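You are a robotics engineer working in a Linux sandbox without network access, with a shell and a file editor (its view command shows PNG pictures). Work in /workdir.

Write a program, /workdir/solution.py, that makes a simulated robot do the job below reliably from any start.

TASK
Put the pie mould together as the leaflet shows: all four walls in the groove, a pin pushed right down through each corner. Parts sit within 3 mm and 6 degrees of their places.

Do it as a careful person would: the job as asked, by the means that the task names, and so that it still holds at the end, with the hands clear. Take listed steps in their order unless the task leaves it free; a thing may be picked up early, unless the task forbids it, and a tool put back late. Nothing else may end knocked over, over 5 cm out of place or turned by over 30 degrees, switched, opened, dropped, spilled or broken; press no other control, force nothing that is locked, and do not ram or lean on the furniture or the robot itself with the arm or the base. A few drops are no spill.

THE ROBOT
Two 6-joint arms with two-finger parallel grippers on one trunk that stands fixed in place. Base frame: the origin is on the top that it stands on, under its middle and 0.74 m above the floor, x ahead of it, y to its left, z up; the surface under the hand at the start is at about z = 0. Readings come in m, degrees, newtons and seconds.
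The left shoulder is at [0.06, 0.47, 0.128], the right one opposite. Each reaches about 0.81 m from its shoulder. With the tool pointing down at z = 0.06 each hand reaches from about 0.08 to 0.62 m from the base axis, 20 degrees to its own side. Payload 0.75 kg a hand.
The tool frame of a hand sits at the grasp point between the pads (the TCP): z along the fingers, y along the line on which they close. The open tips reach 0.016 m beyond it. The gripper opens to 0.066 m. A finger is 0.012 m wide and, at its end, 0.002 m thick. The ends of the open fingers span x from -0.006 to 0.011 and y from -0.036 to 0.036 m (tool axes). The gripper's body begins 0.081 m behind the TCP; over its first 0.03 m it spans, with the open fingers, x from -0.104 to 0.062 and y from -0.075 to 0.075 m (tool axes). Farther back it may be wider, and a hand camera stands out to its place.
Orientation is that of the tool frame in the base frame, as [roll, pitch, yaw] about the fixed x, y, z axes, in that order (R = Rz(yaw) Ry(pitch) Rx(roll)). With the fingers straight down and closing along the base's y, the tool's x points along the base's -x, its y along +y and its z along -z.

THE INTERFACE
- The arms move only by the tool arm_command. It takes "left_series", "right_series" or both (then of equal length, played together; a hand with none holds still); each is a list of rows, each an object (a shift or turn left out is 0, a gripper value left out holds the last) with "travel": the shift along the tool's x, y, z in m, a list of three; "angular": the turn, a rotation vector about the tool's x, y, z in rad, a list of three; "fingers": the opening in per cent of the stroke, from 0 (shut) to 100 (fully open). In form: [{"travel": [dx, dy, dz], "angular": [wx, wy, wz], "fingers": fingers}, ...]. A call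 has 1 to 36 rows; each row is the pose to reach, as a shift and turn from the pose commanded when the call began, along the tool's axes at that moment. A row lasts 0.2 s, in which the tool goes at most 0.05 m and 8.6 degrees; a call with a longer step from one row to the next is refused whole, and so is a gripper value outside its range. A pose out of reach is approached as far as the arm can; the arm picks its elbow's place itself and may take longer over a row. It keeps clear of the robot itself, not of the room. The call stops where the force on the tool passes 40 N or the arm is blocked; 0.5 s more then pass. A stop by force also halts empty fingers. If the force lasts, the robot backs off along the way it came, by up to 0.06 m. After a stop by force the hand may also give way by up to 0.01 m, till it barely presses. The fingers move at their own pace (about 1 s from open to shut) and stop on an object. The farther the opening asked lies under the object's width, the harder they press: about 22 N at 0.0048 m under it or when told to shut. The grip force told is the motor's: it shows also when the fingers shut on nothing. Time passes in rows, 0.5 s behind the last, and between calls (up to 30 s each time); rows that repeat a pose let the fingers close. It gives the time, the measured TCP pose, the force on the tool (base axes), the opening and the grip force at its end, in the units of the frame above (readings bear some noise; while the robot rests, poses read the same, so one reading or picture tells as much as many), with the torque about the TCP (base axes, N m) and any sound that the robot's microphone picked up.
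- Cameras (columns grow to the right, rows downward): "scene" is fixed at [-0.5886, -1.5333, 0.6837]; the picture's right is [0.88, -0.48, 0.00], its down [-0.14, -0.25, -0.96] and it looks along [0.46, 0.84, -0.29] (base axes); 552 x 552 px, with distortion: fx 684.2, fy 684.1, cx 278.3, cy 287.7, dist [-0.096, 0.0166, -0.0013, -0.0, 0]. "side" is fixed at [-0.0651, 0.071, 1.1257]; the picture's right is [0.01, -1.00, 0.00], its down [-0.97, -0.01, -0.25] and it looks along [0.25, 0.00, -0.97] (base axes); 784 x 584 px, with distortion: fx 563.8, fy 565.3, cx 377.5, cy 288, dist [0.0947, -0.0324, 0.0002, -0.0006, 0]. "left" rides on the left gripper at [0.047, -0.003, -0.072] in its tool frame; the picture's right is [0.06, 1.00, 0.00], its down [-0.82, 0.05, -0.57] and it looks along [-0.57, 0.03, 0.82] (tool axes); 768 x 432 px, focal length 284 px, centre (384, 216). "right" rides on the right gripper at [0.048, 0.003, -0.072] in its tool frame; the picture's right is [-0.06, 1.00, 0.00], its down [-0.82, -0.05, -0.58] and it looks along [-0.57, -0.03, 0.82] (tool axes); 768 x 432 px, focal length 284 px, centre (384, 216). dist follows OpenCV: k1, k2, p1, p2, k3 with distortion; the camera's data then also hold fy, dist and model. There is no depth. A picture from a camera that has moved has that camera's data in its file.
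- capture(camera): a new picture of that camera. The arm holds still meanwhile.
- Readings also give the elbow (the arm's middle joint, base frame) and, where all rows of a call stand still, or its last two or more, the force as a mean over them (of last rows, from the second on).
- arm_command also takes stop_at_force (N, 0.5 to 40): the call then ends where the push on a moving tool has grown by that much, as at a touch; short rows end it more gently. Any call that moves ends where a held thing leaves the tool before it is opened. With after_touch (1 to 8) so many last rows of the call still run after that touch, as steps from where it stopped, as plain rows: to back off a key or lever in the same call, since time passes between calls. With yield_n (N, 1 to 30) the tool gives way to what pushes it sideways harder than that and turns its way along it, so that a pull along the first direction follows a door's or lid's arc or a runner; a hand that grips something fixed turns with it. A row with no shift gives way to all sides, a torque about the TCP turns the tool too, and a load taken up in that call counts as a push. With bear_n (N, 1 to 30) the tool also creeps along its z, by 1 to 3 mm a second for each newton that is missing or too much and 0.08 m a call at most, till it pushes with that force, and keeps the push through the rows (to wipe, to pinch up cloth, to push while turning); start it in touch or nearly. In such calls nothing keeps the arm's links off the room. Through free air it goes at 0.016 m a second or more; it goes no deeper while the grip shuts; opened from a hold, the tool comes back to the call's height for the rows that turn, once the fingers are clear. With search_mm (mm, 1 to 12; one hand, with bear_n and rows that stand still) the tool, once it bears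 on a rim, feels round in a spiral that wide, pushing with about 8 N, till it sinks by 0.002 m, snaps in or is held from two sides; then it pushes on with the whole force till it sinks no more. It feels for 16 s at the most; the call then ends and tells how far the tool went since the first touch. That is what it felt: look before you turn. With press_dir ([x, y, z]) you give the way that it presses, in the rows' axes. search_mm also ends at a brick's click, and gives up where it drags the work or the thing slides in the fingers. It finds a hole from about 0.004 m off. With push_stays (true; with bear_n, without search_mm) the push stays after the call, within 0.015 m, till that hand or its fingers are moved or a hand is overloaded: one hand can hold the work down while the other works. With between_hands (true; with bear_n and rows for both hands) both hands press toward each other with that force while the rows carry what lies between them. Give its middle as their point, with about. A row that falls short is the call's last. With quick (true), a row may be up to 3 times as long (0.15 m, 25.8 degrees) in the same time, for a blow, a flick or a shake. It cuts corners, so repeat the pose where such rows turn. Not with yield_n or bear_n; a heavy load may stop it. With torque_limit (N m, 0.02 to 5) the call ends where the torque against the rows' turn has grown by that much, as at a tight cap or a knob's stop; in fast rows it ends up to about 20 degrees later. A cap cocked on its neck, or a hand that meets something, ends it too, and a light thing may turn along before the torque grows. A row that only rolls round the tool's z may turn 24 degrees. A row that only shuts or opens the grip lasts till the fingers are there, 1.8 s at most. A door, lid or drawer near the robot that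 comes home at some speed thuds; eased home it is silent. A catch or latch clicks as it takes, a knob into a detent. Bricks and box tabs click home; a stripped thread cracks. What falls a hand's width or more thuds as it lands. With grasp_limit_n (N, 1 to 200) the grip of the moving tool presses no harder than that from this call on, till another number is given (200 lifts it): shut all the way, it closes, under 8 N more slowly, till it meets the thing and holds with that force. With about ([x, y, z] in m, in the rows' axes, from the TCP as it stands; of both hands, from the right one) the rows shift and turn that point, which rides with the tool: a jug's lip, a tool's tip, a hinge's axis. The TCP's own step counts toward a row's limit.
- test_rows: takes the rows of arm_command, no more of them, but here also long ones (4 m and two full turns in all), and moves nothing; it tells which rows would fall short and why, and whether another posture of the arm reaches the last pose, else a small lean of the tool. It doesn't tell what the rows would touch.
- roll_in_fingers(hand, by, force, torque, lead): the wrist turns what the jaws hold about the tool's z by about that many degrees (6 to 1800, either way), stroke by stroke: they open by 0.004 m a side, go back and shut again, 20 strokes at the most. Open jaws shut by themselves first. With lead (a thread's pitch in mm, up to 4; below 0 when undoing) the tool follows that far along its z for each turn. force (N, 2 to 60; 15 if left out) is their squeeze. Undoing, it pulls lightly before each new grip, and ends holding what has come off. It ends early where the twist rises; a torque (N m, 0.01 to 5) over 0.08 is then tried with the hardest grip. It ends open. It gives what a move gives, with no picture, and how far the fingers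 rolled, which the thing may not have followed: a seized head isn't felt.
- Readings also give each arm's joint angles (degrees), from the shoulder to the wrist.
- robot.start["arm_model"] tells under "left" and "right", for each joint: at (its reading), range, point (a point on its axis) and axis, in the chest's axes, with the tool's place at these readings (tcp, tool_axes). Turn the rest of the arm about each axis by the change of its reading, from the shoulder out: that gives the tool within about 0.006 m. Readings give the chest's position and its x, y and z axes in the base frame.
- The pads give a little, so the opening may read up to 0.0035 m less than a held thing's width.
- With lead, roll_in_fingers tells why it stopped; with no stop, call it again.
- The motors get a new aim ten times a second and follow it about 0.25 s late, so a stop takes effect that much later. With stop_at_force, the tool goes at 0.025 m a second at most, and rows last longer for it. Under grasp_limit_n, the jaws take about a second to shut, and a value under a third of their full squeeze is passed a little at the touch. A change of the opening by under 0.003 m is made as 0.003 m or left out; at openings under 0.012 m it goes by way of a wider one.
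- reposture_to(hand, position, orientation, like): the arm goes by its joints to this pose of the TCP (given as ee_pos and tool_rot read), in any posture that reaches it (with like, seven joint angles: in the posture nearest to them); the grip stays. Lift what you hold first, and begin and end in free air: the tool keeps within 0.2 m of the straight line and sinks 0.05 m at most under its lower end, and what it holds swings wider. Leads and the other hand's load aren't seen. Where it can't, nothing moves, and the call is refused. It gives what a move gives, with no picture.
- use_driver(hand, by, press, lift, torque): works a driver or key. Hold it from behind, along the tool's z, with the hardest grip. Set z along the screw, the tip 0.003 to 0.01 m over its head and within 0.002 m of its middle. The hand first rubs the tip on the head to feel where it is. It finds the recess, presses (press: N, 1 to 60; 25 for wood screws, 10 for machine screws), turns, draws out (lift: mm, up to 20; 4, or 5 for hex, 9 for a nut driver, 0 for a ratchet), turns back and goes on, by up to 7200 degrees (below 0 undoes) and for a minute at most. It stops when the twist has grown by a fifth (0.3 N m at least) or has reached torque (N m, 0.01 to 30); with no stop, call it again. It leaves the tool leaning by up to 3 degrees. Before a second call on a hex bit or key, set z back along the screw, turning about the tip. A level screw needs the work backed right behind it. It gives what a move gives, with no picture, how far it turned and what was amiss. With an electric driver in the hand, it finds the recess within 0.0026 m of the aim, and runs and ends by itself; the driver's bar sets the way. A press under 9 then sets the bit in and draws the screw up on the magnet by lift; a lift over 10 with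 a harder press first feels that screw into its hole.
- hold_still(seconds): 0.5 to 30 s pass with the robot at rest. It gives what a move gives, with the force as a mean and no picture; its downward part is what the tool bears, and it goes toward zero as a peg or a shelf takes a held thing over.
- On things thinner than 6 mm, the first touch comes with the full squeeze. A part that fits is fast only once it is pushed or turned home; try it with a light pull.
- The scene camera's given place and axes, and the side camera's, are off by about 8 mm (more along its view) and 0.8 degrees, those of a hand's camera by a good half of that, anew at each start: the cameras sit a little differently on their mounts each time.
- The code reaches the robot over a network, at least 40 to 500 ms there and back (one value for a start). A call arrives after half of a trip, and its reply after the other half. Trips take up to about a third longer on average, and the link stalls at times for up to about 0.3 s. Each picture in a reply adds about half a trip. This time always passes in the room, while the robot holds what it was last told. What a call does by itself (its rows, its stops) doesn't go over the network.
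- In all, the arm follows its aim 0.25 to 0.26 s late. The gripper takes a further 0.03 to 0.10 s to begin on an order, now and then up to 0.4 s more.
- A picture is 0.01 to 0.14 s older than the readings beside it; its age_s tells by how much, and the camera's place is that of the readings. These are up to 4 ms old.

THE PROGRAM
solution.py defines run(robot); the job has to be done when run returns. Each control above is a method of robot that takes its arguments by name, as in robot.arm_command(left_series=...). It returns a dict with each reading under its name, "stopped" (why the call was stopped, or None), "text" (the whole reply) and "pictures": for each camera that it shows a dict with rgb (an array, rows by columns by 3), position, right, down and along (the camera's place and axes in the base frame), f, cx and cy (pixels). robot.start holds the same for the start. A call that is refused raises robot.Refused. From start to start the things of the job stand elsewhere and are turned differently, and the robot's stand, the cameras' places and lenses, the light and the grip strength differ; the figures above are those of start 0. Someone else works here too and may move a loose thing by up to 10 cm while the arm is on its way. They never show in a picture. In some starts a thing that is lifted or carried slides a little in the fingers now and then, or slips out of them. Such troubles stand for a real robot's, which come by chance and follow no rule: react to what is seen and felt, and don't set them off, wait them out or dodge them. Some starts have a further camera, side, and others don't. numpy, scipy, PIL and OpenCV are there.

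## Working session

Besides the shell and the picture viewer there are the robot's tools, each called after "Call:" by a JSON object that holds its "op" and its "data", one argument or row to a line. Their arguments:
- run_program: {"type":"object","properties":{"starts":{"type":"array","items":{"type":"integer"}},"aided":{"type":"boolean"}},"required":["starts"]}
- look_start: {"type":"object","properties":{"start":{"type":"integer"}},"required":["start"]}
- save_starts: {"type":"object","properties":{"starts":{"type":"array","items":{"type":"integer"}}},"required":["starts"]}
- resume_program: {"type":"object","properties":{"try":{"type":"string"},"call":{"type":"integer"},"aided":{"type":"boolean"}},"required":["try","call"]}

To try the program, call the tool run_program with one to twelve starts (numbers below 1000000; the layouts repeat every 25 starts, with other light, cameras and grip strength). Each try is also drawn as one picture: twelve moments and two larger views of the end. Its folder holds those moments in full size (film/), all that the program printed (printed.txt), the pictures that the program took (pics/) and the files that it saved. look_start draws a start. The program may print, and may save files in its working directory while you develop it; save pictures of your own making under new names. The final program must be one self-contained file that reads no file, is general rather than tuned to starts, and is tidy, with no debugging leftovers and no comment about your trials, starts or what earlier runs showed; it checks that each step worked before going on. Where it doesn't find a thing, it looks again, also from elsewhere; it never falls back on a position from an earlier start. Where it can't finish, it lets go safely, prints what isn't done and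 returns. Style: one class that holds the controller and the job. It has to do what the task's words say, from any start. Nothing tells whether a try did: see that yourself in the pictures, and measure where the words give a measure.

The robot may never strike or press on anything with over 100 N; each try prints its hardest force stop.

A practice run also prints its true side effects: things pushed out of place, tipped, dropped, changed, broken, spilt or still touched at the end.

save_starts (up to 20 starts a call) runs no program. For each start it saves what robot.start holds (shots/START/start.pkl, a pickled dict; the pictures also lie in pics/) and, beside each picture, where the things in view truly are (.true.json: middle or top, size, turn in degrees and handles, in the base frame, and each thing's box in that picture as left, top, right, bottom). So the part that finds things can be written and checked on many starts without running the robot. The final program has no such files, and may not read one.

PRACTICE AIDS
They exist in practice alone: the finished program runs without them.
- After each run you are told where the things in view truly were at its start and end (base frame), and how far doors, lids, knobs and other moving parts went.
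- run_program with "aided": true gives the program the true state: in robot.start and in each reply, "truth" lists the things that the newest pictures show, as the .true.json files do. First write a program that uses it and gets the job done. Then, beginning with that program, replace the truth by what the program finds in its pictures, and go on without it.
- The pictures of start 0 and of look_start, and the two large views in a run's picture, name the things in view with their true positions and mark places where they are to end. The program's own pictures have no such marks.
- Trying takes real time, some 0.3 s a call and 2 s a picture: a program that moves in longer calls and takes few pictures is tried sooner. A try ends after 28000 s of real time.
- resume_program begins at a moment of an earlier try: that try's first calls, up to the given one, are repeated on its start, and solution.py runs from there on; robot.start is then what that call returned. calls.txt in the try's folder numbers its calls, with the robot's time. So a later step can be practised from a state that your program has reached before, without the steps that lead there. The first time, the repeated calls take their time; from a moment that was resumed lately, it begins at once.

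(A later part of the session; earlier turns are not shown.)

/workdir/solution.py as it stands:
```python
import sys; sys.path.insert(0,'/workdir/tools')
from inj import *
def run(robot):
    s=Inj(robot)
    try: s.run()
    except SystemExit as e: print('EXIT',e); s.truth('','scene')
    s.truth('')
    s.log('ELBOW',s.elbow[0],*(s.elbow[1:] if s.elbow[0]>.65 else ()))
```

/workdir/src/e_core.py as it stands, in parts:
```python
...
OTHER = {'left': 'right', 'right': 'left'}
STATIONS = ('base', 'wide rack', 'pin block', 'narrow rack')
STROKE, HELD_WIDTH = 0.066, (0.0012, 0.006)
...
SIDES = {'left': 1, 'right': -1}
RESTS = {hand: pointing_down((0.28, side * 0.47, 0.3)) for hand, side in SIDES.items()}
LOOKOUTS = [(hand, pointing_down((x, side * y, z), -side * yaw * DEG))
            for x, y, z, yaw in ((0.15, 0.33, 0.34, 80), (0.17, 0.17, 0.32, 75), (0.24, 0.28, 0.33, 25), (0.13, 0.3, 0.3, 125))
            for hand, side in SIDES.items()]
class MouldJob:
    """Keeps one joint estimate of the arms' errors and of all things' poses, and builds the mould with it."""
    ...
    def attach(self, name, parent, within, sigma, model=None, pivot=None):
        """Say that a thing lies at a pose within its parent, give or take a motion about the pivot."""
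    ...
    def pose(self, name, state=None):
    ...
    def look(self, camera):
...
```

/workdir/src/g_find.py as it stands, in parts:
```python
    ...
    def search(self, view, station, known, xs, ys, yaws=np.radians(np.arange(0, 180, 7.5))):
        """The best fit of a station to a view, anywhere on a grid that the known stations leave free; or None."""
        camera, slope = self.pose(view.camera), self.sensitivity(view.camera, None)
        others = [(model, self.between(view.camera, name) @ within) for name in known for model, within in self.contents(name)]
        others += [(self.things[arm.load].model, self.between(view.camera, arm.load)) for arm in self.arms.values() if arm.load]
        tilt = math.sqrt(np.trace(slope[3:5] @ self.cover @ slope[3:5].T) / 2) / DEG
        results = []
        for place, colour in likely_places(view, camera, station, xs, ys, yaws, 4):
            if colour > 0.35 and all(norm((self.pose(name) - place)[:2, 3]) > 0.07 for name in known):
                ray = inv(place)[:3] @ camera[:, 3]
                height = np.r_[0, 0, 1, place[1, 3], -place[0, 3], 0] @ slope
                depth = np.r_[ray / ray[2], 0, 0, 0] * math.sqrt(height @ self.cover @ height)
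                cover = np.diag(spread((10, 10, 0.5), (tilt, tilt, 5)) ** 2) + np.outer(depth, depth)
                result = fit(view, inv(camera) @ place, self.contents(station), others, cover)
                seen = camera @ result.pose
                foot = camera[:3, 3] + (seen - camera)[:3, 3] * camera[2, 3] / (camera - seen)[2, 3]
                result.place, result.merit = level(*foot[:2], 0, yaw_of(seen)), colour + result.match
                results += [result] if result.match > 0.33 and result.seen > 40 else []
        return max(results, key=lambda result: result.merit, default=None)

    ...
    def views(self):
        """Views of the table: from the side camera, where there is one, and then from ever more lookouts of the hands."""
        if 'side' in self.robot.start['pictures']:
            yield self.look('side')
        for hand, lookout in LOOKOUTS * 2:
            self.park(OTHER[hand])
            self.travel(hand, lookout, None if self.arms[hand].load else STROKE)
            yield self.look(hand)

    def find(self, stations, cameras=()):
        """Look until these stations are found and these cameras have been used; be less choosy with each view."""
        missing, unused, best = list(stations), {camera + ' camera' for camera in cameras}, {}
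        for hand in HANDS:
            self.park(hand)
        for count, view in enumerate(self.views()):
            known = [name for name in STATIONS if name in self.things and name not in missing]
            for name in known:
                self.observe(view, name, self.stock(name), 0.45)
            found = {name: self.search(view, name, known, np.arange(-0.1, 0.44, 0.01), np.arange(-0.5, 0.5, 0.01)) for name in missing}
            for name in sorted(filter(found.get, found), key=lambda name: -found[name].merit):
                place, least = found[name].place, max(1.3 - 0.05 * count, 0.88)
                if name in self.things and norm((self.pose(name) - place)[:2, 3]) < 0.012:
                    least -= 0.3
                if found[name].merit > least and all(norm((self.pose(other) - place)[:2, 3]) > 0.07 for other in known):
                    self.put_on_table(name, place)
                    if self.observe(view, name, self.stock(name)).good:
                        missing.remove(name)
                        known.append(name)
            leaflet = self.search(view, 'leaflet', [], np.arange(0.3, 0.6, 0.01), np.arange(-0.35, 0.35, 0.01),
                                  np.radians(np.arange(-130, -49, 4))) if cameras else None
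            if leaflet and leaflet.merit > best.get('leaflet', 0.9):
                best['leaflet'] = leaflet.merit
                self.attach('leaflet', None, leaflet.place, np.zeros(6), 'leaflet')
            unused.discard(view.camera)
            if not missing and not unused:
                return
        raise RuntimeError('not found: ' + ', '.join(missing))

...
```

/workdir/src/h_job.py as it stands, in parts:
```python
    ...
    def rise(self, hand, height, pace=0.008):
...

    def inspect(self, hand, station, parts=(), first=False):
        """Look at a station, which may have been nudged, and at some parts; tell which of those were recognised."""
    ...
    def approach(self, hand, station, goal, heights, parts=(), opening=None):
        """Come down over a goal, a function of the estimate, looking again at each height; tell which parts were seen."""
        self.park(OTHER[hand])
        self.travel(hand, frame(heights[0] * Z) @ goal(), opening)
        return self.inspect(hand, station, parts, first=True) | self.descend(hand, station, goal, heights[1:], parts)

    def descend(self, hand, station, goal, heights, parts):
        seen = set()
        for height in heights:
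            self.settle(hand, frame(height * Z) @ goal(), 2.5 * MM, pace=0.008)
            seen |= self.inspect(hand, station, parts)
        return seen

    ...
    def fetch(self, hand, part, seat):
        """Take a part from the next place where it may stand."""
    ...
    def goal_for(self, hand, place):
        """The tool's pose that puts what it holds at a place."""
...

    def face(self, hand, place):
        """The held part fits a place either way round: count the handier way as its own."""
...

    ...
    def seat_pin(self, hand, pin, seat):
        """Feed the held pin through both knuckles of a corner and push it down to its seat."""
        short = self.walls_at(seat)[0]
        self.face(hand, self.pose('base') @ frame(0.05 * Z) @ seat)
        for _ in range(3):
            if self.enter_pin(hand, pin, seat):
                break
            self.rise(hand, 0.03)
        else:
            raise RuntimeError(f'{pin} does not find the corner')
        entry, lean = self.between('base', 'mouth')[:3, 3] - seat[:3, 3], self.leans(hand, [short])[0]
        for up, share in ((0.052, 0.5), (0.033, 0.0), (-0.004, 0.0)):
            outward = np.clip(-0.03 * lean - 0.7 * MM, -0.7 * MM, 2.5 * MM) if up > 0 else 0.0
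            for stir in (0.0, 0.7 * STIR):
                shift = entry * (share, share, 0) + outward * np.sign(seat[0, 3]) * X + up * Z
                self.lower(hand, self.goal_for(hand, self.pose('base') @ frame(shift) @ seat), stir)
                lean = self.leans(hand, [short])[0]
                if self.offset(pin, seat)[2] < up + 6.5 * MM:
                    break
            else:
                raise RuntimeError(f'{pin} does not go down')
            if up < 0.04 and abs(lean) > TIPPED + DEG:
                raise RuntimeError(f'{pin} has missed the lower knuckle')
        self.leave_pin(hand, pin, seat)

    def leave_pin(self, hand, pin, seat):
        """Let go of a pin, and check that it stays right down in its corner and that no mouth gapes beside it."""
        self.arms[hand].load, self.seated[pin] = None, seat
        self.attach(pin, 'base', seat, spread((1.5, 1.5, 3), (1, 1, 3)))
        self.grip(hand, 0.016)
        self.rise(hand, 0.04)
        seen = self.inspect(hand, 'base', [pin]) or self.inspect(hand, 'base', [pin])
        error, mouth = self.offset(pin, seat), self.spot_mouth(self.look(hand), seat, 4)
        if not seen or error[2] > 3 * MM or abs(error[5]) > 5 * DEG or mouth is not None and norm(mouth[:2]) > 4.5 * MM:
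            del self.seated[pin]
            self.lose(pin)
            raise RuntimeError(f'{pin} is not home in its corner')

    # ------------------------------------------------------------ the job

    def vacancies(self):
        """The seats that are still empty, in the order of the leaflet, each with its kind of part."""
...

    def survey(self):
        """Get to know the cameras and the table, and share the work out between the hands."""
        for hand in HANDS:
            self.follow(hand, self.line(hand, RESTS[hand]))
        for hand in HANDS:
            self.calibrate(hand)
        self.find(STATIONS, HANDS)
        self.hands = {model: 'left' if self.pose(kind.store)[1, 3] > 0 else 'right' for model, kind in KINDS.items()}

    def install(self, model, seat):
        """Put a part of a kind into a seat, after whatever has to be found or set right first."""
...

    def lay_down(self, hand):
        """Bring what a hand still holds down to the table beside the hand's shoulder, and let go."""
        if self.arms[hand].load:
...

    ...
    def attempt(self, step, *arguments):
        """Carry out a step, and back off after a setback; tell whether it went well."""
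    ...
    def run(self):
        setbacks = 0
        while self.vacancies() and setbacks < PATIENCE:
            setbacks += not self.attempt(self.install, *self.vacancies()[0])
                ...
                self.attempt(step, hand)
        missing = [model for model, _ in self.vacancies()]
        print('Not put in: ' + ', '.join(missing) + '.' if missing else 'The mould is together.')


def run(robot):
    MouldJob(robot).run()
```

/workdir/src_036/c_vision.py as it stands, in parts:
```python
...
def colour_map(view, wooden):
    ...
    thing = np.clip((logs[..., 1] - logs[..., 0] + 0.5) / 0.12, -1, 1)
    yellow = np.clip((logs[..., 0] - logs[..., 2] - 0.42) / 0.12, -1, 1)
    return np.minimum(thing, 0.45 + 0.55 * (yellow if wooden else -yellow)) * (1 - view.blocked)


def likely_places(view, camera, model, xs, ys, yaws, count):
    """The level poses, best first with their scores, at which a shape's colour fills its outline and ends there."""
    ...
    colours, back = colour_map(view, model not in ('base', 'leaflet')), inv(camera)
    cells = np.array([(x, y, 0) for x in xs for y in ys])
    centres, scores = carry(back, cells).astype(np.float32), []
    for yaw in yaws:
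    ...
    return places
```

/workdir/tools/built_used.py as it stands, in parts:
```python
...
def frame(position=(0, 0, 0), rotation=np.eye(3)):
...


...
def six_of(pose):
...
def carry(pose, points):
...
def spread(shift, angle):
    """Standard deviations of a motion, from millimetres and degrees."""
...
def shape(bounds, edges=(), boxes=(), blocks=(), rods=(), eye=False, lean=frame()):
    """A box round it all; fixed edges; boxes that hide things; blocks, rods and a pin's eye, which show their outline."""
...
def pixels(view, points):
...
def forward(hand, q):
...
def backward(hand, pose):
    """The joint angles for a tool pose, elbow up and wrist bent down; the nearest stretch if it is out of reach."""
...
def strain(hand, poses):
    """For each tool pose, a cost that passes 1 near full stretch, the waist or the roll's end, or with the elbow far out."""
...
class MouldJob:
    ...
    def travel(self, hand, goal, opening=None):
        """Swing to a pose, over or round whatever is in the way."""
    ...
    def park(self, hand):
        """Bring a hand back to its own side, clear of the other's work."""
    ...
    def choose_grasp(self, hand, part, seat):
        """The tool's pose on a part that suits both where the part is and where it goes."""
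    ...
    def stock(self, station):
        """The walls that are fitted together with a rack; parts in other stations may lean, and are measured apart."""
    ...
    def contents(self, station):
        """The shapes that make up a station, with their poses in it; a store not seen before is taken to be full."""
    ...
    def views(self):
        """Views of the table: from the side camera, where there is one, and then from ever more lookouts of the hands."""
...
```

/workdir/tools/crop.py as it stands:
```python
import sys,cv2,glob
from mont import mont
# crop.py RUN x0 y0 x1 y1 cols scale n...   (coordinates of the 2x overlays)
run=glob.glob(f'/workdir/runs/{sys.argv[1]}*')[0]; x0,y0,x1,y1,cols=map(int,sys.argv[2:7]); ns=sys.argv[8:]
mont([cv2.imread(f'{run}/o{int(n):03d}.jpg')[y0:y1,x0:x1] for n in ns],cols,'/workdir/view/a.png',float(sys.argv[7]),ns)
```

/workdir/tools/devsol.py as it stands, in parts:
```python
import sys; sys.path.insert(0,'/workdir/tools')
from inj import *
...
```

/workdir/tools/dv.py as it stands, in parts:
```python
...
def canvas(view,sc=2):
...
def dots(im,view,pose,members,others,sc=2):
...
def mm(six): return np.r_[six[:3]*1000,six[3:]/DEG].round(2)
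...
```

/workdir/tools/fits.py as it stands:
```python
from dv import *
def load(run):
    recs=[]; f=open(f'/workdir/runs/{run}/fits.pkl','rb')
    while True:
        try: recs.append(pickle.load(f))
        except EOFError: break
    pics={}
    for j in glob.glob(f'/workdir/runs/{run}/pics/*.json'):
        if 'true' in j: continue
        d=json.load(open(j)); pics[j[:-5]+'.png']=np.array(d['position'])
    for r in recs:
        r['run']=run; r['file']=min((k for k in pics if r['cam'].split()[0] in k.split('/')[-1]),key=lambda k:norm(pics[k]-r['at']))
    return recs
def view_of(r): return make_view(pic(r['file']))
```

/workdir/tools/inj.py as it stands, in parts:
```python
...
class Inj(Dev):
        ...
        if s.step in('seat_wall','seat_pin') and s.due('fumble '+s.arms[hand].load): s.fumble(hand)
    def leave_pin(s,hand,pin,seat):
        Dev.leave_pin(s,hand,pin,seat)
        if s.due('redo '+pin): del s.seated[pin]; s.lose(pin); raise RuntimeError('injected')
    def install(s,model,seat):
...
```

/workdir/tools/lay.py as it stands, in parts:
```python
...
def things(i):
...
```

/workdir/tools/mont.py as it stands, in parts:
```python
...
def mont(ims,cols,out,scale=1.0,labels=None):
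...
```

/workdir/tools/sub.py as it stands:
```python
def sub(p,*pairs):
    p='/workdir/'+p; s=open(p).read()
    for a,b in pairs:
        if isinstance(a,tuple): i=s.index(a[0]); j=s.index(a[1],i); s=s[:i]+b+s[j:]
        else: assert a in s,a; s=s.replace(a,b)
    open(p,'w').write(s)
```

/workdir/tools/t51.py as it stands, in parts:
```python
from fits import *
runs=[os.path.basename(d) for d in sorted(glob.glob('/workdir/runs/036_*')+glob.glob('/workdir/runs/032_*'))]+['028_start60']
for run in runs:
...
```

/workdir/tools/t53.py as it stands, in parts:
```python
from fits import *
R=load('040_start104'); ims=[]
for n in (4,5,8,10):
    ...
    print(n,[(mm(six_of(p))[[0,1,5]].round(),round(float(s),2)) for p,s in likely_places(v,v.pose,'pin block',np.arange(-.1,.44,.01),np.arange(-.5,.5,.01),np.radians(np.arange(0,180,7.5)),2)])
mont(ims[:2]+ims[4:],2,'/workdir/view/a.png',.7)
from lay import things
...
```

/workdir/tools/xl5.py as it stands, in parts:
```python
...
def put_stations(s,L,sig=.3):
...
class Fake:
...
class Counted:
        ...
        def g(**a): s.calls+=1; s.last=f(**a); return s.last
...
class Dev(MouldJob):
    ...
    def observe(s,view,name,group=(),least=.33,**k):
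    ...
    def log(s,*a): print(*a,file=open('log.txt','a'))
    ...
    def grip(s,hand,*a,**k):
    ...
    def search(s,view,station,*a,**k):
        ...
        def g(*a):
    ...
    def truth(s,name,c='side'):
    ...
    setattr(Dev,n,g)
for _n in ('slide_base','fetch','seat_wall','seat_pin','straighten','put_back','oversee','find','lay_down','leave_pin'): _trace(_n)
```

```bash
cd /workdir; cat > /tmp/e1.py <<'E'
import sys; sys.path.insert(0,'/workdir/tools')
from sub import sub
sub('src/c_vision.py',
("""    yellow = np.clip((logs[..., 0] - logs[..., 2] - 0.42) / 0.12, -1, 1)
    return np.minimum(thing, 0.45 + 0.55 * (yellow if wooden else -yellow)) * (1 - view.blocked)
""","""    warmth = logs[..., 0] - logs[..., 2]
    hue = np.clip((warmth - 0.3 if wooden else 0.44 - warmth) / 0.12, -1, 1)
    return np.minimum(thing, 0.45 + 0.55 * hue) * (1 - view.blocked)
"""),
("def likely_places(view, camera, model, xs, ys, yaws, count):","def likely_places(view, camera, model, cells, yaws, count):"),
("""    cells = np.array([(x, y, 0) for x in xs for y in ys])
""",""))
sub('src/g_find.py',
("""        results = []
        for place, colour in likely_places(view, camera, station, xs, ys, yaws, 4):
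            if colour > 0.35 and all(norm((self.pose(name) - place)[:2, 3]) > 0.07 for name in known):
""","""        cells, results = np.array([(x, y, 0) for x in xs for y in ys]), []
        for name in known:
            cells = cells[(np.abs(carry(inv(self.pose(name)), cells)) > SHAPES[name].bounds[1] + 0.02).any(1)]
        for place, colour in likely_places(view, camera, station, cells, yaws, 4):
            if colour > 0.35:
"""),
(("        if 'side' in self.robot.start['pictures']:","    def find(self"),
"""        for number, (hand, lookout) in enumerate(LOOKOUTS * 2):
            if number % 4 == 0 and 'side' in self.robot.start['pictures']:
                yield self.look('side')
            self.park(OTHER[hand])
            self.travel(hand, lookout, None if self.arms[hand].load else STROKE)
            yield self.look(hand)

"""))
sub('src/e_core.py',
(("            for x, y, z, yaw in ((0.15","            for hand, side in SIDES"),
"""            for x, y, z, yaw in ((0.15, 0.33, 0.34, 80), (0.26, 0.48, 0.3, 100), (0.17, 0.17, 0.32, 75), (0.24, 0.28, 0.33, 25),
                                 (0.13, 0.3, 0.3, 125))
"""))
E
python /tmp/e1.py; cat > tools/t55.py <<'E'
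from fits import *
from xl5 import *
for h,p in LOOKOUTS[::2]: q=backward(h,p); print((q/DEG).round(),strain(h,p).round(2),round(.47+.3*math.sin(q[1])*math.sin(q[0]),3))
good=[];bad=[];none=0
for run in ['040_start104']+[os.path.basename(d) for d in sorted(glob.glob('/workdir/runs/036_*'))+sorted(glob.glob('/workdir/runs/040_start9*'))]:
    R=load(run); s=MouldJob(Fake(0)); T=MouldJob(Fake(0)); put_stations(T,int(run.split('start')[1])%25); done=set()
    for r in R:
        if r['step']=='find' and r['n'] not in done and len(done)<(8 if '104' in run else 3) and r['n']<12:
            done.add(r['n']); v=view_of(r); v.camera='cam'; s.attach('cam',None,v.pose,spread(6,1.5 if 'side' not in r['cam'] else .8))
            for st in (STATIONS if '104' not in run else ['pin block']):
                f=s.search(v,st,[],np.arange(-.1,.44,.01),np.arange(-.5,.5,.01))
                ok=f and norm((f.place-T.pose(st))[:2,3])<.045
                if '104' in run: print(r['n'],f and round(f.merit,2),ok)
                elif not f: none+=1
                else: (good if ok else bad).append((round(float(f.merit),2),st,run[-2:],r['n']))
print(len(good),np.percentile([g[0] for g in good],[5,25,50,75]),none,sorted(bad)[::-1][:12])
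E
cd tools; timeout 570 python t55.py
```

```text
[-57. -32.  97.   0. 115.  23.] 0.01 0.602
[  3. -28. 103.   0. 105. 103.] 0.05 0.463
[-70.  -5.  78.   0. 107.   5.] 0.0 0.496
[-47. -15.  87.   0. 109. -22.] 0.01 0.528
[-68. -31. 105.   0. 106.  57.] 0.03 0.614
3 1.43 True
4 None None
5 1.03 True
6 None None
7 1.15 True
8 1.04 True
9 0.94 False
10 None None
138 [1.13 1.33 1.45 1.59] 19 [(1.67, 'base', '78', 5), (1.64, 'base', '79', 4), (1.59, 'narrow rack', '97', 5), (1.54, 'base', '96', 4), (1.48, 'pin block', '95', 5), (1.48, 'base', '98', 5), (1.47, 'narrow rack', '95', 4), (1.45, 'base', '75', 5), (1.43, 'pin block', '97', 5), (1.41, 'narrow rack', '99', 3), (1.41, 'base', '80', 3), (1.4, 'narrow rack', '86', 5)]
```

```bash
cd /workdir; cat > tools/t56.py <<'E'
from fits import *
from xl5 import *
ims=[];lab=[]
for st,k,n in [('base','036_start78',5),('base','036_start79',4),('narrow rack','040_start97',5),('base','040_start96',4),('pin block','040_start95',5),('base','040_start98',5),('narrow rack','040_start95',4),('base','036_start75',5),('narrow rack','040_start99',3)]:
    r=[r for r in load(k) if r['n']==n][0]; s=MouldJob(Fake(0)); v=view_of(r); v.camera='cam'; s.attach('cam',None,v.pose,spread(6,1.5))
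    f=s.search(v,st,[],np.arange(-.1,.44,.01),np.arange(-.5,.5,.01)); T=MouldJob(Fake(0)); put_stations(T,int(k.split('start')[1])%25)
    print(st,k,round(f.merit,2),round(f.match,2),round(f.seen),mm(six_of(f.place))[[0,1,5]].round(),mm(six_of(T.pose(st)))[[0,1,5]].round())
    im=dots(canvas(v),v,f.pose,s.contents(st),[]); u=np.clip((pixels(v,f.pose[:3,3])*2).astype(int),(200,150),(im.shape[1]-200,im.shape[0]-150)); ims.append(im[u[1]-150:u[1]+150,u[0]-200:u[0]+200]); lab.append(st)
mont(ims,3,'/workdir/view/a.png',.8,lab)
E
cd tools; python t56.py
```

```text
base 036_start78 1.67 0.75 142 [243.   4. 154.] [195.  41. -21.]
base 036_start79 1.64 0.76 167 [230. 101. 118.] [224.  51. -63.]
narrow rack 040_start97 1.59 0.62 220 [ 245. -222.   82.] [ 219. -184.  -98.]
base 040_start96 1.54 0.77 132 [213.  47. 177.] [206.  99.  -3.]
pin block 040_start95 1.48 0.48 326 [ 114. -244.   99.] [  84. -205.  -77.]
base 040_start98 1.48 0.64 153 [142.  60.  95.] [179.  19.  91.]
narrow rack 040_start95 1.47 0.52 130 [ 209. -202.  100.] [ 256. -163.  -76.]
base 036_start75 1.45 0.53 160 [117.  38.  90.] [159.  19.  88.]
narrow rack 040_start99 1.41 0.56 104 [ 200. -315.   83.] [ 186. -270.  -97.]
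```

View /workdir/view/a.png

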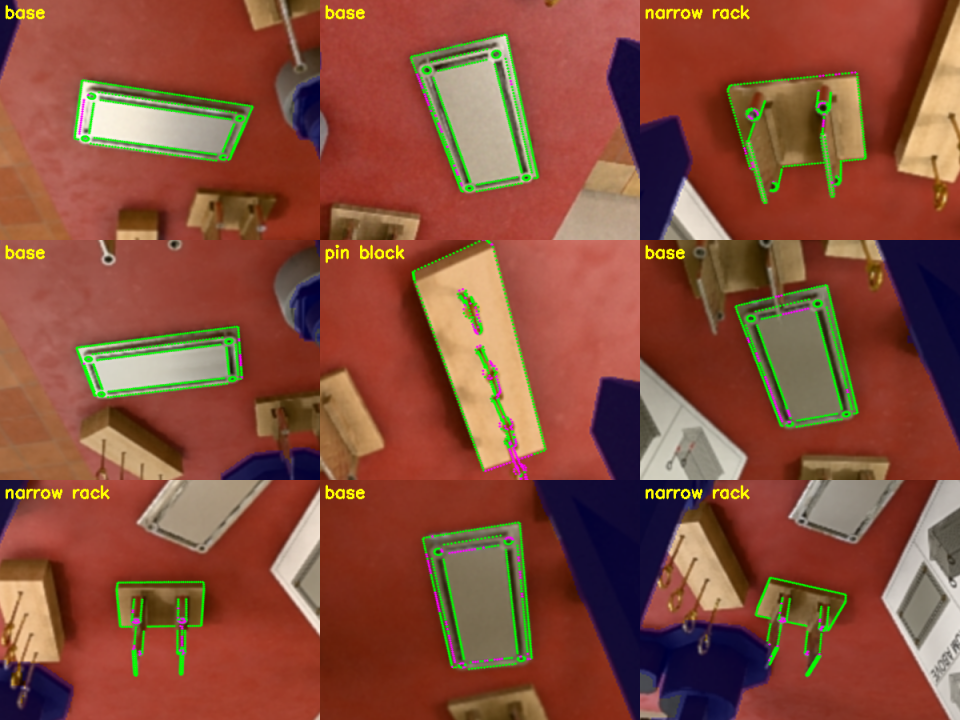

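```bash
cd /workdir; awk '/>> leave_pin right pin 1/{p=1} p' runs/040_start98/log.txt | grep -E '^>>|REL pin| base m' | cut -c1-62 | tr -s ' ' | awk '/^>>/{printf "\n%s:",$0;next} /REL/{printf " %s",$0;next} {printf " %s",$1}'
```

```text
>> leave_pin right pin 1 #249: o71 REL pin 1 [ 0.1 -0. -1.1 -0.1 -0. -1.3]
>> oversee right ['short wall 2', 'long wall 2'] #253: search o73
>> straighten short wall 2 #256: search o74 o75 o76 o77
>> oversee right ['short wall 2', 'long wall 2'] #270: search o78
>> straighten long wall 2 #273: search o79 o80 o81 o82 o83 o83
>> oversee right ['short wall 2', 'long wall 2'] #296: search o84
>> straighten short wall 2 #300: search o85 o86 o87 o88
>> oversee right ['short wall 2', 'long wall 2'] #320: search o89
>> straighten long wall 2 #323: search o90 o91 o92 o93 o94
>> oversee right ['short wall 2', 'long wall 2'] #343: search o95
>> fetch right pin 2 #347:
>> seat_pin right pin 2 #360: search o100 REL pin 2 [ 20.8 36.7 102.2 0.5 2.8 0.3] o101 o105 o106 o107 o108
>> leave_pin right pin 2 #382: o109 REL pin 2 [-0.5 -0.2 -1.2 -0.3 -0.4 0.8]
>> fetch right pin 3 #386:
>> seat_pin right pin 3 #400: search o115 REL pin 3 [-59.8 32.7 107. 0.1 -0.3 0.5] o116 o120 o121 o122 o123
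>> leave_pin right pin 3 #424: o124 REL pin 3 [-0.1 -0.4 -1.1 -0.3 -0.1 -0.9]
>> fetch right pin 4 #428:
>> seat_pin right pin 4 #442: search o130 REL pin 4 [ 33. -20. 105.4 0.6 0.5 -0.4] o131 o135 o136 o137 o138
>> leave_pin right pin 4 #462: o139 REL pin 4 [ 0.3 -0.8 -0.8 0.2 0.1 -0.3]
```

```bash
cd /workdir; python tools/crop.py 040_start98 450 0 1150 720 4 0.47 73 78 84 89 95 111 115 139
```

```text
(no output)
```

View /workdir/view/a.png

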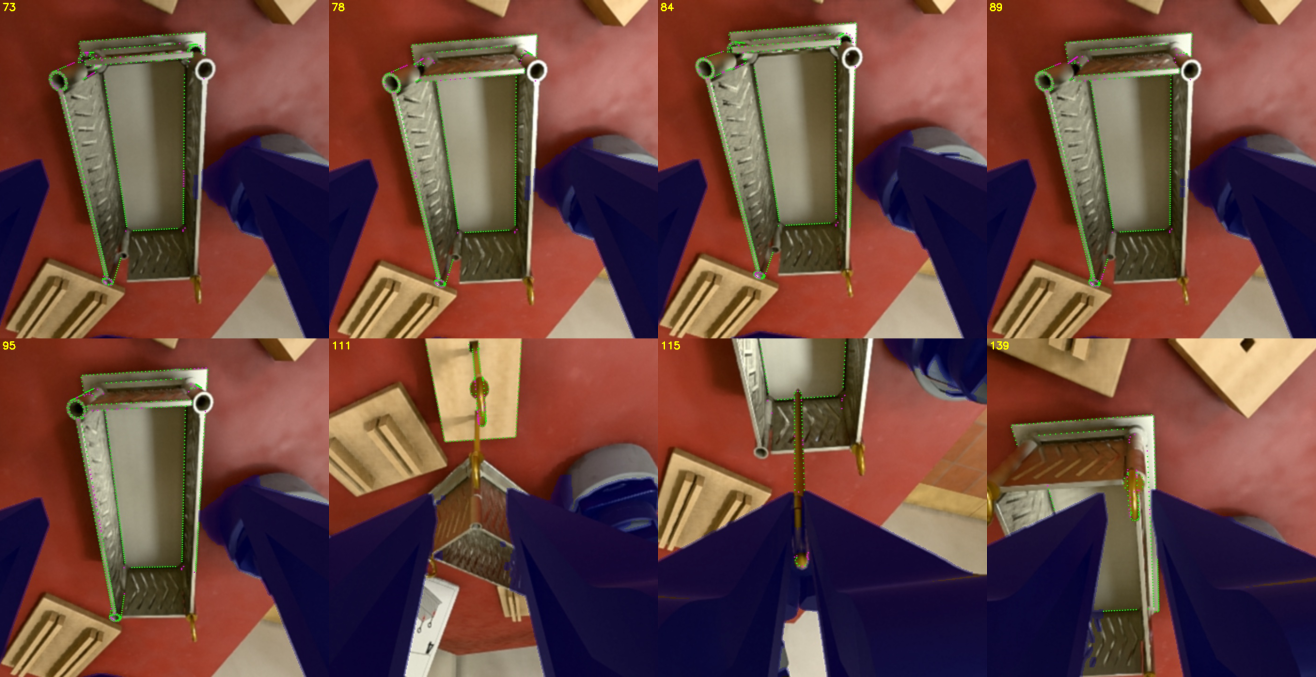

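```bash
cd /workdir; cat > /tmp/e1.py <<'E'
import sys; sys.path.insert(0,'/workdir/tools')
from sub import sub
sub('src/h_job.py',
("tell which parts were seen.\"\"\"\n        self.park","tell which parts showed each time.\"\"\"\n        self.park"),
("first=True) | self.descend(","first=True) & self.descend("),
("        seen = set()\n        for height in heights:","        seen = set(parts)\n        for height in heights:"),
("            seen |= self.inspect(hand, station, parts)\n","            seen &= self.inspect(hand, station, parts)\n"),
(("        self.leave_pin(hand, pin, seat)","        error, mouth ="),
'''        self.arms[hand].load, self.seated[pin] = None, seat
        self.attach(pin, 'base', seat, np.zeros(6))
        self.grip(hand, 0.016)
        self.rise(hand, 0.04)
        self.check_pin(hand, pin)

    def check_pin(self, hand, pin):
        """See from just above that a pin is right down in its corner, turned as it should be, and that no mouth gapes beside it."""
        seat = self.seated[pin]
        self.attach(pin, 'base', seat, spread((1.5, 1.5, 3), (1, 1, 5)))
        seen = self.inspect(hand, 'base', [pin]) or self.inspect(hand, 'base', [pin])
'''),
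("abs(error[5]) > 5 * DEG","abs(error[5]) > 4.2 * DEG"),
("    def lay_down(self",'''    def review(self, pin):
        """Come back to a pin, which the later work may have shaken round or up."""
        hand, seat = self.hands['pin'], self.seated[pin]
        grasp = self.choose_grasp(hand, pin, seat)
        self.approach(hand, 'base', lambda: self.pose('base') @ seat @ grasp, (0.06, 0.04), opening=0.025)
        self.check_pin(hand, pin)

    def assemble(self):
        while self.vacancies():
            self.install(*self.vacancies()[0])
        for pin in [part for part in self.seated if self.things[part].model == 'pin'][:-1]:
            self.review(pin)

    def lay_down(self'''),
(("        setbacks = 0\n","        for hand in HANDS:\n            for step"),"        done = any(self.attempt(self.assemble) for _ in range(PATIENCE))\n"),
(("        missing = [model for","\n\ndef run(robot)"),
"""        missing = ', '.join(model for model, _ in self.vacancies())
        print('The mould is together.' if done else f'Not put in: {missing}.' if missing else 'The pins are in, but not checked.')
"""))
sub('tools/xl5.py',("'leave_pin'","'check_pin'"))
sub('tools/inj.py',("""    def leave_pin(s,hand,pin,seat):
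        Dev.leave_pin(s,hand,pin,seat)
""","""    def check_pin(s,hand,pin):
        Dev.check_pin(s,hand,pin)
"""))
E
python /tmp/e1.py; cp -r src src_041; cat > tools/x9.py <<'E'
from xl5 import *
class T(Dev):
    def run(s):
        s.survey(); rnd=np.random.default_rng(int(os.getcwd().split('start')[-1]))
        for m,k in KINDS.items():
            h=s.hands[m]; part=m+' 1'; seat=k.seats[0]
            try:
                s.fetch(h,part,seat); s.face(h,s.pose('base')@frame(.03*Z)@seat)
                a,b=s.pose(h),s.goal_for(h,frame(k.hover*Z)@s.pose('base')@seat); u=rnd.uniform(.15,.85)
                s.travel(h,forward(h,backward(h,a)*(1-u)+backward(h,b)*u))
            except RuntimeError as e: print(e)
            at=s.pose(part); s.arms[h].load=None; s.attach(part,None,NOWHERE,np.zeros(6)); s.grip(h,.02); s.rise(h,.05); s.park(h); s.log('DROP',m,at[:3,3]*1000,s.robot.calls)
        s.log('CALL',s.robot.calls); shots=[]
        for i,v in zip(range(7),s.views()):
            for n in STATIONS: s.observe(v,n,s.stock(n),.4)
            shots.append((v.camera,s.robot.last['pictures'][v.camera.split()[0]],s.robot.last['truth'],pickle.dumps((s.things,s.mean,s.cover,s.arms),protocol=4) if not [setattr(t,'haunts',None) for t in s.things.values()] is None else 0))
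        pickle.dump(shots,open('shots.pkl','wb'))
        for h in HANDS: s.park(h)
        s.truth('')
def run(robot): T(robot).run()
E
echo "import sys; sys.path.insert(0,'/workdir/tools')
from x9 import run" > solution.py; cd tools; python -c "import x9"
```

```text
(no output)
```

Call:
{"op": "run_program", "data": {
  "starts": [106,107,108,109,110,111],
  "aided": true
}}

```text
start 106: the program ran to its end; ended at 214 s after 81 calls; force stops 0; side effects: none; picture: runs/041_start106/film.png
truly, at the start (base frame, m): mould base middle [0.22, -0.022, 0.007], turned -34.0 degrees; short mould wall middle [0.085, 0.186, 0.052], turned 111.0 degrees; long mould wall middle [0.119, -0.235, 0.052], turned 123.0 degrees; short mould wall middle [0.029, 0.164, 0.052], turned 111.0 degrees; long mould wall middle [0.069, -0.268, 0.052], turned 123.0 degrees; corner pin middle [0.223, 0.236, 0.058], turned 82.0 degrees; corner pin middle [0.232, 0.28, 0.058], turned 82.0 degrees; corner pin middle [0.238, 0.325, 0.058], turned 82.0 degrees; corner pin middle [0.244, 0.372, 0.058], turned 82.0 degrees; pin block middle [0.234, 0.304, 0.018], turned 82.0 degrees; wide rack middle [0.094, -0.251, 0.015], turned 123.0 degrees; narrow rack middle [0.057, 0.175, 0.015], turned 111.0 degrees
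truly, at the end (base frame, m): mould base middle [0.22, -0.022, 0.007], turned -34.0 degrees; short mould wall middle [0.085, 0.186, 0.052], turned 111.0 degrees; long mould wall middle [0.117, -0.236, 0.052], turned 123.0 degrees; short mould wall middle [0.156, 0.038, 0.017], turned 60.0 degrees; long mould wall middle [0.274, -0.263, 0.005], turned -100.0 degrees; corner pin middle [0.202, 0.166, 0.004], turned 177.0 degrees; corner pin middle [0.231, 0.281, 0.058], turned 82.0 degrees; corner pin middle [0.237, 0.326, 0.058], turned 82.0 degrees; corner pin middle [0.244, 0.373, 0.058], turned 82.0 degrees; pin block middle [0.233, 0.305, 0.018], turned 82.0 degrees; wide rack middle [0.093, -0.252, 0.015], turned 123.0 degrees

start 107: the program ran to its end; ended at 225 s after 79 calls; force stops 0; side effects: none; picture: runs/041_start107/film.png
truly, at the start (base frame, m): mould base middle [0.219, 0.001, 0.007], turned 167.0 degrees; short mould wall middle [0.05, 0.167, 0.052], turned 86.0 degrees; long mould wall middle [0.057, -0.182, 0.052], turned 90.0 degrees; short mould wall middle [-0.01, 0.171, 0.052], turned 86.0 degrees; long mould wall middle [-0.003, -0.182, 0.052], turned 90.0 degrees; corner pin middle [0.297, 0.144, 0.058], turned 110.0 degrees; corner pin middle [0.284, 0.187, 0.058], turned 110.0 degrees; corner pin middle [0.269, 0.229, 0.058], turned 110.0 degrees; corner pin middle [0.252, 0.274, 0.058], turned 110.0 degrees; pin block middle [0.275, 0.209, 0.018], turned 110.0 degrees; wide rack middle [0.027, -0.182, 0.015], turned 90.0 degrees; narrow rack middle [0.02, 0.169, 0.015], turned 86.0 degrees
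truly, at the end (base frame, m): mould base middle [0.219, 0.001, 0.007], turned 167.0 degrees; short mould wall middle [0.05, 0.17, 0.052], turned 87.0 degrees; long mould wall middle [0.055, -0.182, 0.052], turned 90.0 degrees; short mould wall middle [0.059, 0.086, 0.009], turned 1.0 degrees; long mould wall middle [0.121, -0.145, 0.051], turned -25.0 degrees; corner pin middle [0.195, 0.015, 0.018], turned -43.0 degrees; corner pin middle [0.284, 0.187, 0.058], turned 110.0 degrees; corner pin middle [0.269, 0.229, 0.058], turned 110.0 degrees; corner pin middle [0.252, 0.274, 0.058], turned 110.0 degrees; pin block middle [0.275, 0.209, 0.018], turned 110.0 degrees

start 108: the program ran to its end; ended at 235 s after 90 calls; force stops 0; side effects: none; picture: runs/041_start108/film.png
truly, at the start (base frame, m): mould base middle [0.197, 0.101, 0.007], turned -5.0 degrees; short mould wall middle [0.1, 0.272, 0.052], turned 95.0 degrees; long mould wall middle [0.073, -0.167, 0.052], turned 123.0 degrees; short mould wall middle [0.04, 0.267, 0.052], turned 95.0 degrees; long mould wall middle [0.022, -0.2, 0.052], turned 123.0 degrees; corner pin middle [0.227, 0.207, 0.058], turned 89.0 degrees; corner pin middle [0.231, 0.252, 0.058], turned 89.0 degrees; corner pin middle [0.232, 0.297, 0.058], turned 89.0 degrees; corner pin middle [0.232, 0.345, 0.058], turned 89.0 degrees; pin block middle [0.23, 0.276, 0.018], turned 89.0 degrees; narrow rack middle [0.07, 0.269, 0.015], turned 95.0 degrees
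truly, at the end (base frame, m): mould base middle [0.197, 0.101, 0.007], turned -5.0 degrees; short mould wall middle [0.1, 0.272, 0.052], turned 95.0 degrees; long mould wall middle [0.072, -0.167, 0.052], turned 123.0 degrees; short mould wall middle [0.03, 0.146, 0.006], turned 91.0 degrees; long mould wall middle [0.125, 0.006, 0.012], turned 53.0 degrees; corner pin middle [0.192, 0.127, 0.017], turned 179.0 degrees; corner pin middle [0.231, 0.252, 0.058], turned 89.0 degrees; corner pin middle [0.231, 0.297, 0.058], turned 89.0 degrees; corner pin middle [0.232, 0.345, 0.058], turned 89.0 degrees; pin block middle [0.23, 0.276, 0.018], turned 89.0 degrees; narrow rack middle [0.07, 0.269, 0.015], turned 95.0 degrees

start 109: the program ran to its end; ended at 258 s after 82 calls; force stops 0; side effects: pm side is still touched; picture: runs/041_start109/film.png
truly, at the start (base frame, m): mould base middle [0.129, -0.018, 0.007], turned -97.0 degrees; short mould wall middle [0.222, -0.275, 0.052], turned -99.0 degrees; long mould wall middle [0.111, 0.23, 0.052], turned -56.0 degrees; short mould wall middle [0.281, -0.285, 0.052], turned -99.0 degrees; long mould wall middle [0.161, 0.263, 0.052], turned -56.0 degrees; corner pin middle [0.089, -0.19, 0.058], turned -112.0 degrees; corner pin middle [0.07, -0.231, 0.058], turned -112.0 degrees; corner pin middle [0.053, -0.272, 0.058], turned -112.0 degrees; corner pin middle [0.035, -0.317, 0.058], turned -112.0 degrees; leaflet middle [0.475, -0.05, 0.133], turned -102.0 degrees; narrow rack middle [0.252, -0.28, 0.015], turned -99.0 degrees; wide rack middle [0.136, 0.247, 0.015], turned -56.0 degrees; pin block middle [0.062, -0.253, 0.018], turned -112.0 degrees
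truly, at the end (base frame, m): mould base middle [0.129, -0.018, 0.007], turned -98.0 degrees; short mould wall middle [0.14, -0.104, 0.017], turned -78.0 degrees; long mould wall middle [0.071, 0.062, 0.03], turned -75.0 degrees; short mould wall middle [0.281, -0.285, 0.052], turned -100.0 degrees; long mould wall middle [0.161, 0.263, 0.052], turned -56.0 degrees; corner pin middle [0.089, -0.191, 0.058], turned -112.0 degrees; corner pin middle [0.069, -0.231, 0.058], turned -112.0 degrees; corner pin middle [0.052, -0.273, 0.058], turned -112.0 degrees; corner pin middle [0.153, -0.001, 0.018], turned -149.0 degrees; narrow rack middle [0.251, -0.28, 0.015], turned -100.0 degrees; wide rack middle [0.136, 0.247, 0.015], turned -56.0 degrees; pin block middle [0.062, -0.254, 0.018], turned -112.0 degrees

start 110: the program ran to its end; ended at 215 s after 80 calls; force stops 0; side effects: none; picture: runs/041_start110/film.png
truly, at the start (base frame, m): mould base middle [0.209, 0.012, 0.007], turned -86.0 degrees; short mould wall middle [0.167, -0.207, 0.052], turned -115.0 degrees; long mould wall middle [0.003, 0.22, 0.052], turned -111.0 degrees; short mould wall middle [0.221, -0.232, 0.052], turned -115.0 degrees; long mould wall middle [0.059, 0.198, 0.052], turned -111.0 degrees; corner pin middle [0.049, -0.097, 0.058], turned -84.0 degrees; corner pin middle [0.052, -0.142, 0.058], turned -84.0 degrees; corner pin middle [0.056, -0.187, 0.058], turned -84.0 degrees; corner pin middle [0.062, -0.235, 0.058], turned -84.0 degrees; leaflet middle [0.443, -0.001, 0.133], turned -107.0 degrees; narrow rack middle [0.194, -0.219, 0.015], turned -115.0 degrees; pin block middle [0.056, -0.166, 0.018], turned -84.0 degrees; wide rack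 middle [0.031, 0.209, 0.015], turned -111.0 degrees
truly, at the end (base frame, m): mould base middle [0.209, 0.012, 0.007], turned -86.0 degrees; short mould wall middle [0.161, 0.127, 0.012], turned -128.0 degrees; long mould wall middle [0.102, 0.077, 0.012], turned -101.0 degrees; short mould wall middle [0.221, -0.232, 0.052], turned -115.0 degrees; long mould wall middle [0.058, 0.198, 0.052], turned -111.0 degrees; corner pin middle [0.05, -0.098, 0.058], turned -84.0 degrees; corner pin middle [0.052, -0.143, 0.058], turned -84.0 degrees; corner pin middle [0.056, -0.188, 0.058], turned -84.0 degrees; corner pin middle [0.128, -0.008, 0.025], turned 73.0 degrees; narrow rack middle [0.194, -0.219, 0.015], turned -115.0 degrees

start 111: the program ran to its end; ended at 245 s after 84 calls; force stops 0; side effects: none; picture: runs/041_start111/film.png
truly, at the start (base frame, m): mould base middle [0.154, 0.055, 0.007], turned -74.0 degrees; short mould wall middle [0.246, -0.178, 0.052], turned -100.0 degrees; long mould wall middle [0.201, 0.399, 0.052], turned -114.0 degrees; short mould wall middle [0.305, -0.188, 0.052], turned -100.0 degrees; long mould wall middle [0.256, 0.374, 0.052], turned -114.0 degrees; corner pin middle [0.091, -0.152, 0.058], turned -113.0 degrees; corner pin middle [0.071, -0.192, 0.058], turned -113.0 degrees; corner pin middle [0.053, -0.234, 0.058], turned -113.0 degrees; corner pin middle [0.034, -0.278, 0.058], turned -113.0 degrees; narrow rack middle [0.275, -0.183, 0.015], turned -100.0 degrees; leaflet middle [0.459, 0.169, 0.133], turned -92.0 degrees; wide rack middle [0.228, 0.386, 0.015], turned -114.0 degrees; pin block middle [0.063, -0.215, 0.018], turned -113.0 degrees
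truly, at the end (base frame, m): mould base middle [0.154, 0.055, 0.007], turned -74.0 degrees; short mould wall middle [0.247, -0.402, 0.006], turned -107.0 degrees; long mould wall middle [0.282, 0.312, 0.011], turned -117.0 degrees; short mould wall middle [0.303, -0.188, 0.052], turned -100.0 degrees; long mould wall middle [0.253, 0.375, 0.052], turned -115.0 degrees; corner pin middle [0.091, -0.153, 0.058], turned -113.0 degrees; corner pin middle [0.071, -0.193, 0.058], turned -113.0 degrees; corner pin middle [0.053, -0.234, 0.058], turned -113.0 degrees; corner pin middle [0.002, -0.078, 0.004], turned 75.0 degrees; wide rack middle [0.227, 0.387, 0.015], turned -115.0 degrees; leaflet middle [0.459, 0.169, 0.133], turned -92.0 degrees; narrow rack middle [0.274, -0.183, 0.015], turned -100.0 degrees; pin block middle [0.063, -0.216, 0.018], turned -113.0 degrees
```

```bash
cd /workdir; ls; wc -l src/*.py; cat tools/build.py; cat tools/devsol.py; cat tools/inject.json inject.json 2>/dev/null
```

```text
pics
runs
shots
solution.py
src
src_036
src_041
start0
tools
view
   66 src/a_geom.py
  159 src/b_shapes.py
  237 src/c_vision.py
   99 src/d_arm.py
  259 src/e_core.py
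   92 src/f_plan.py
  100 src/g_find.py
  470 src/h_job.py
 1482 total
import glob,sys
def source(): return ''.join(open(f).read() for f in sorted(glob.glob('/workdir/src/[a-z]_*.py')))
if __name__=='__main__': open(sys.argv[1] if len(sys.argv)>1 else '/workdir/tools/built.py','w').write(source())
import sys; sys.path.insert(0,'/workdir/tools')
from inj import *
def run(robot):
    s=Inj(robot)
    try: s.run()
    except SystemExit as e: print('EXIT',e); s.truth('','scene')
    s.truth('')
    s.log('ELBOW',s.elbow[0],*(s.elbow[1:] if s.elbow[0]>.65 else ()))
{"96":["noside"],"99":["noside"],"102":["noside"],"105":["noside"]}
```

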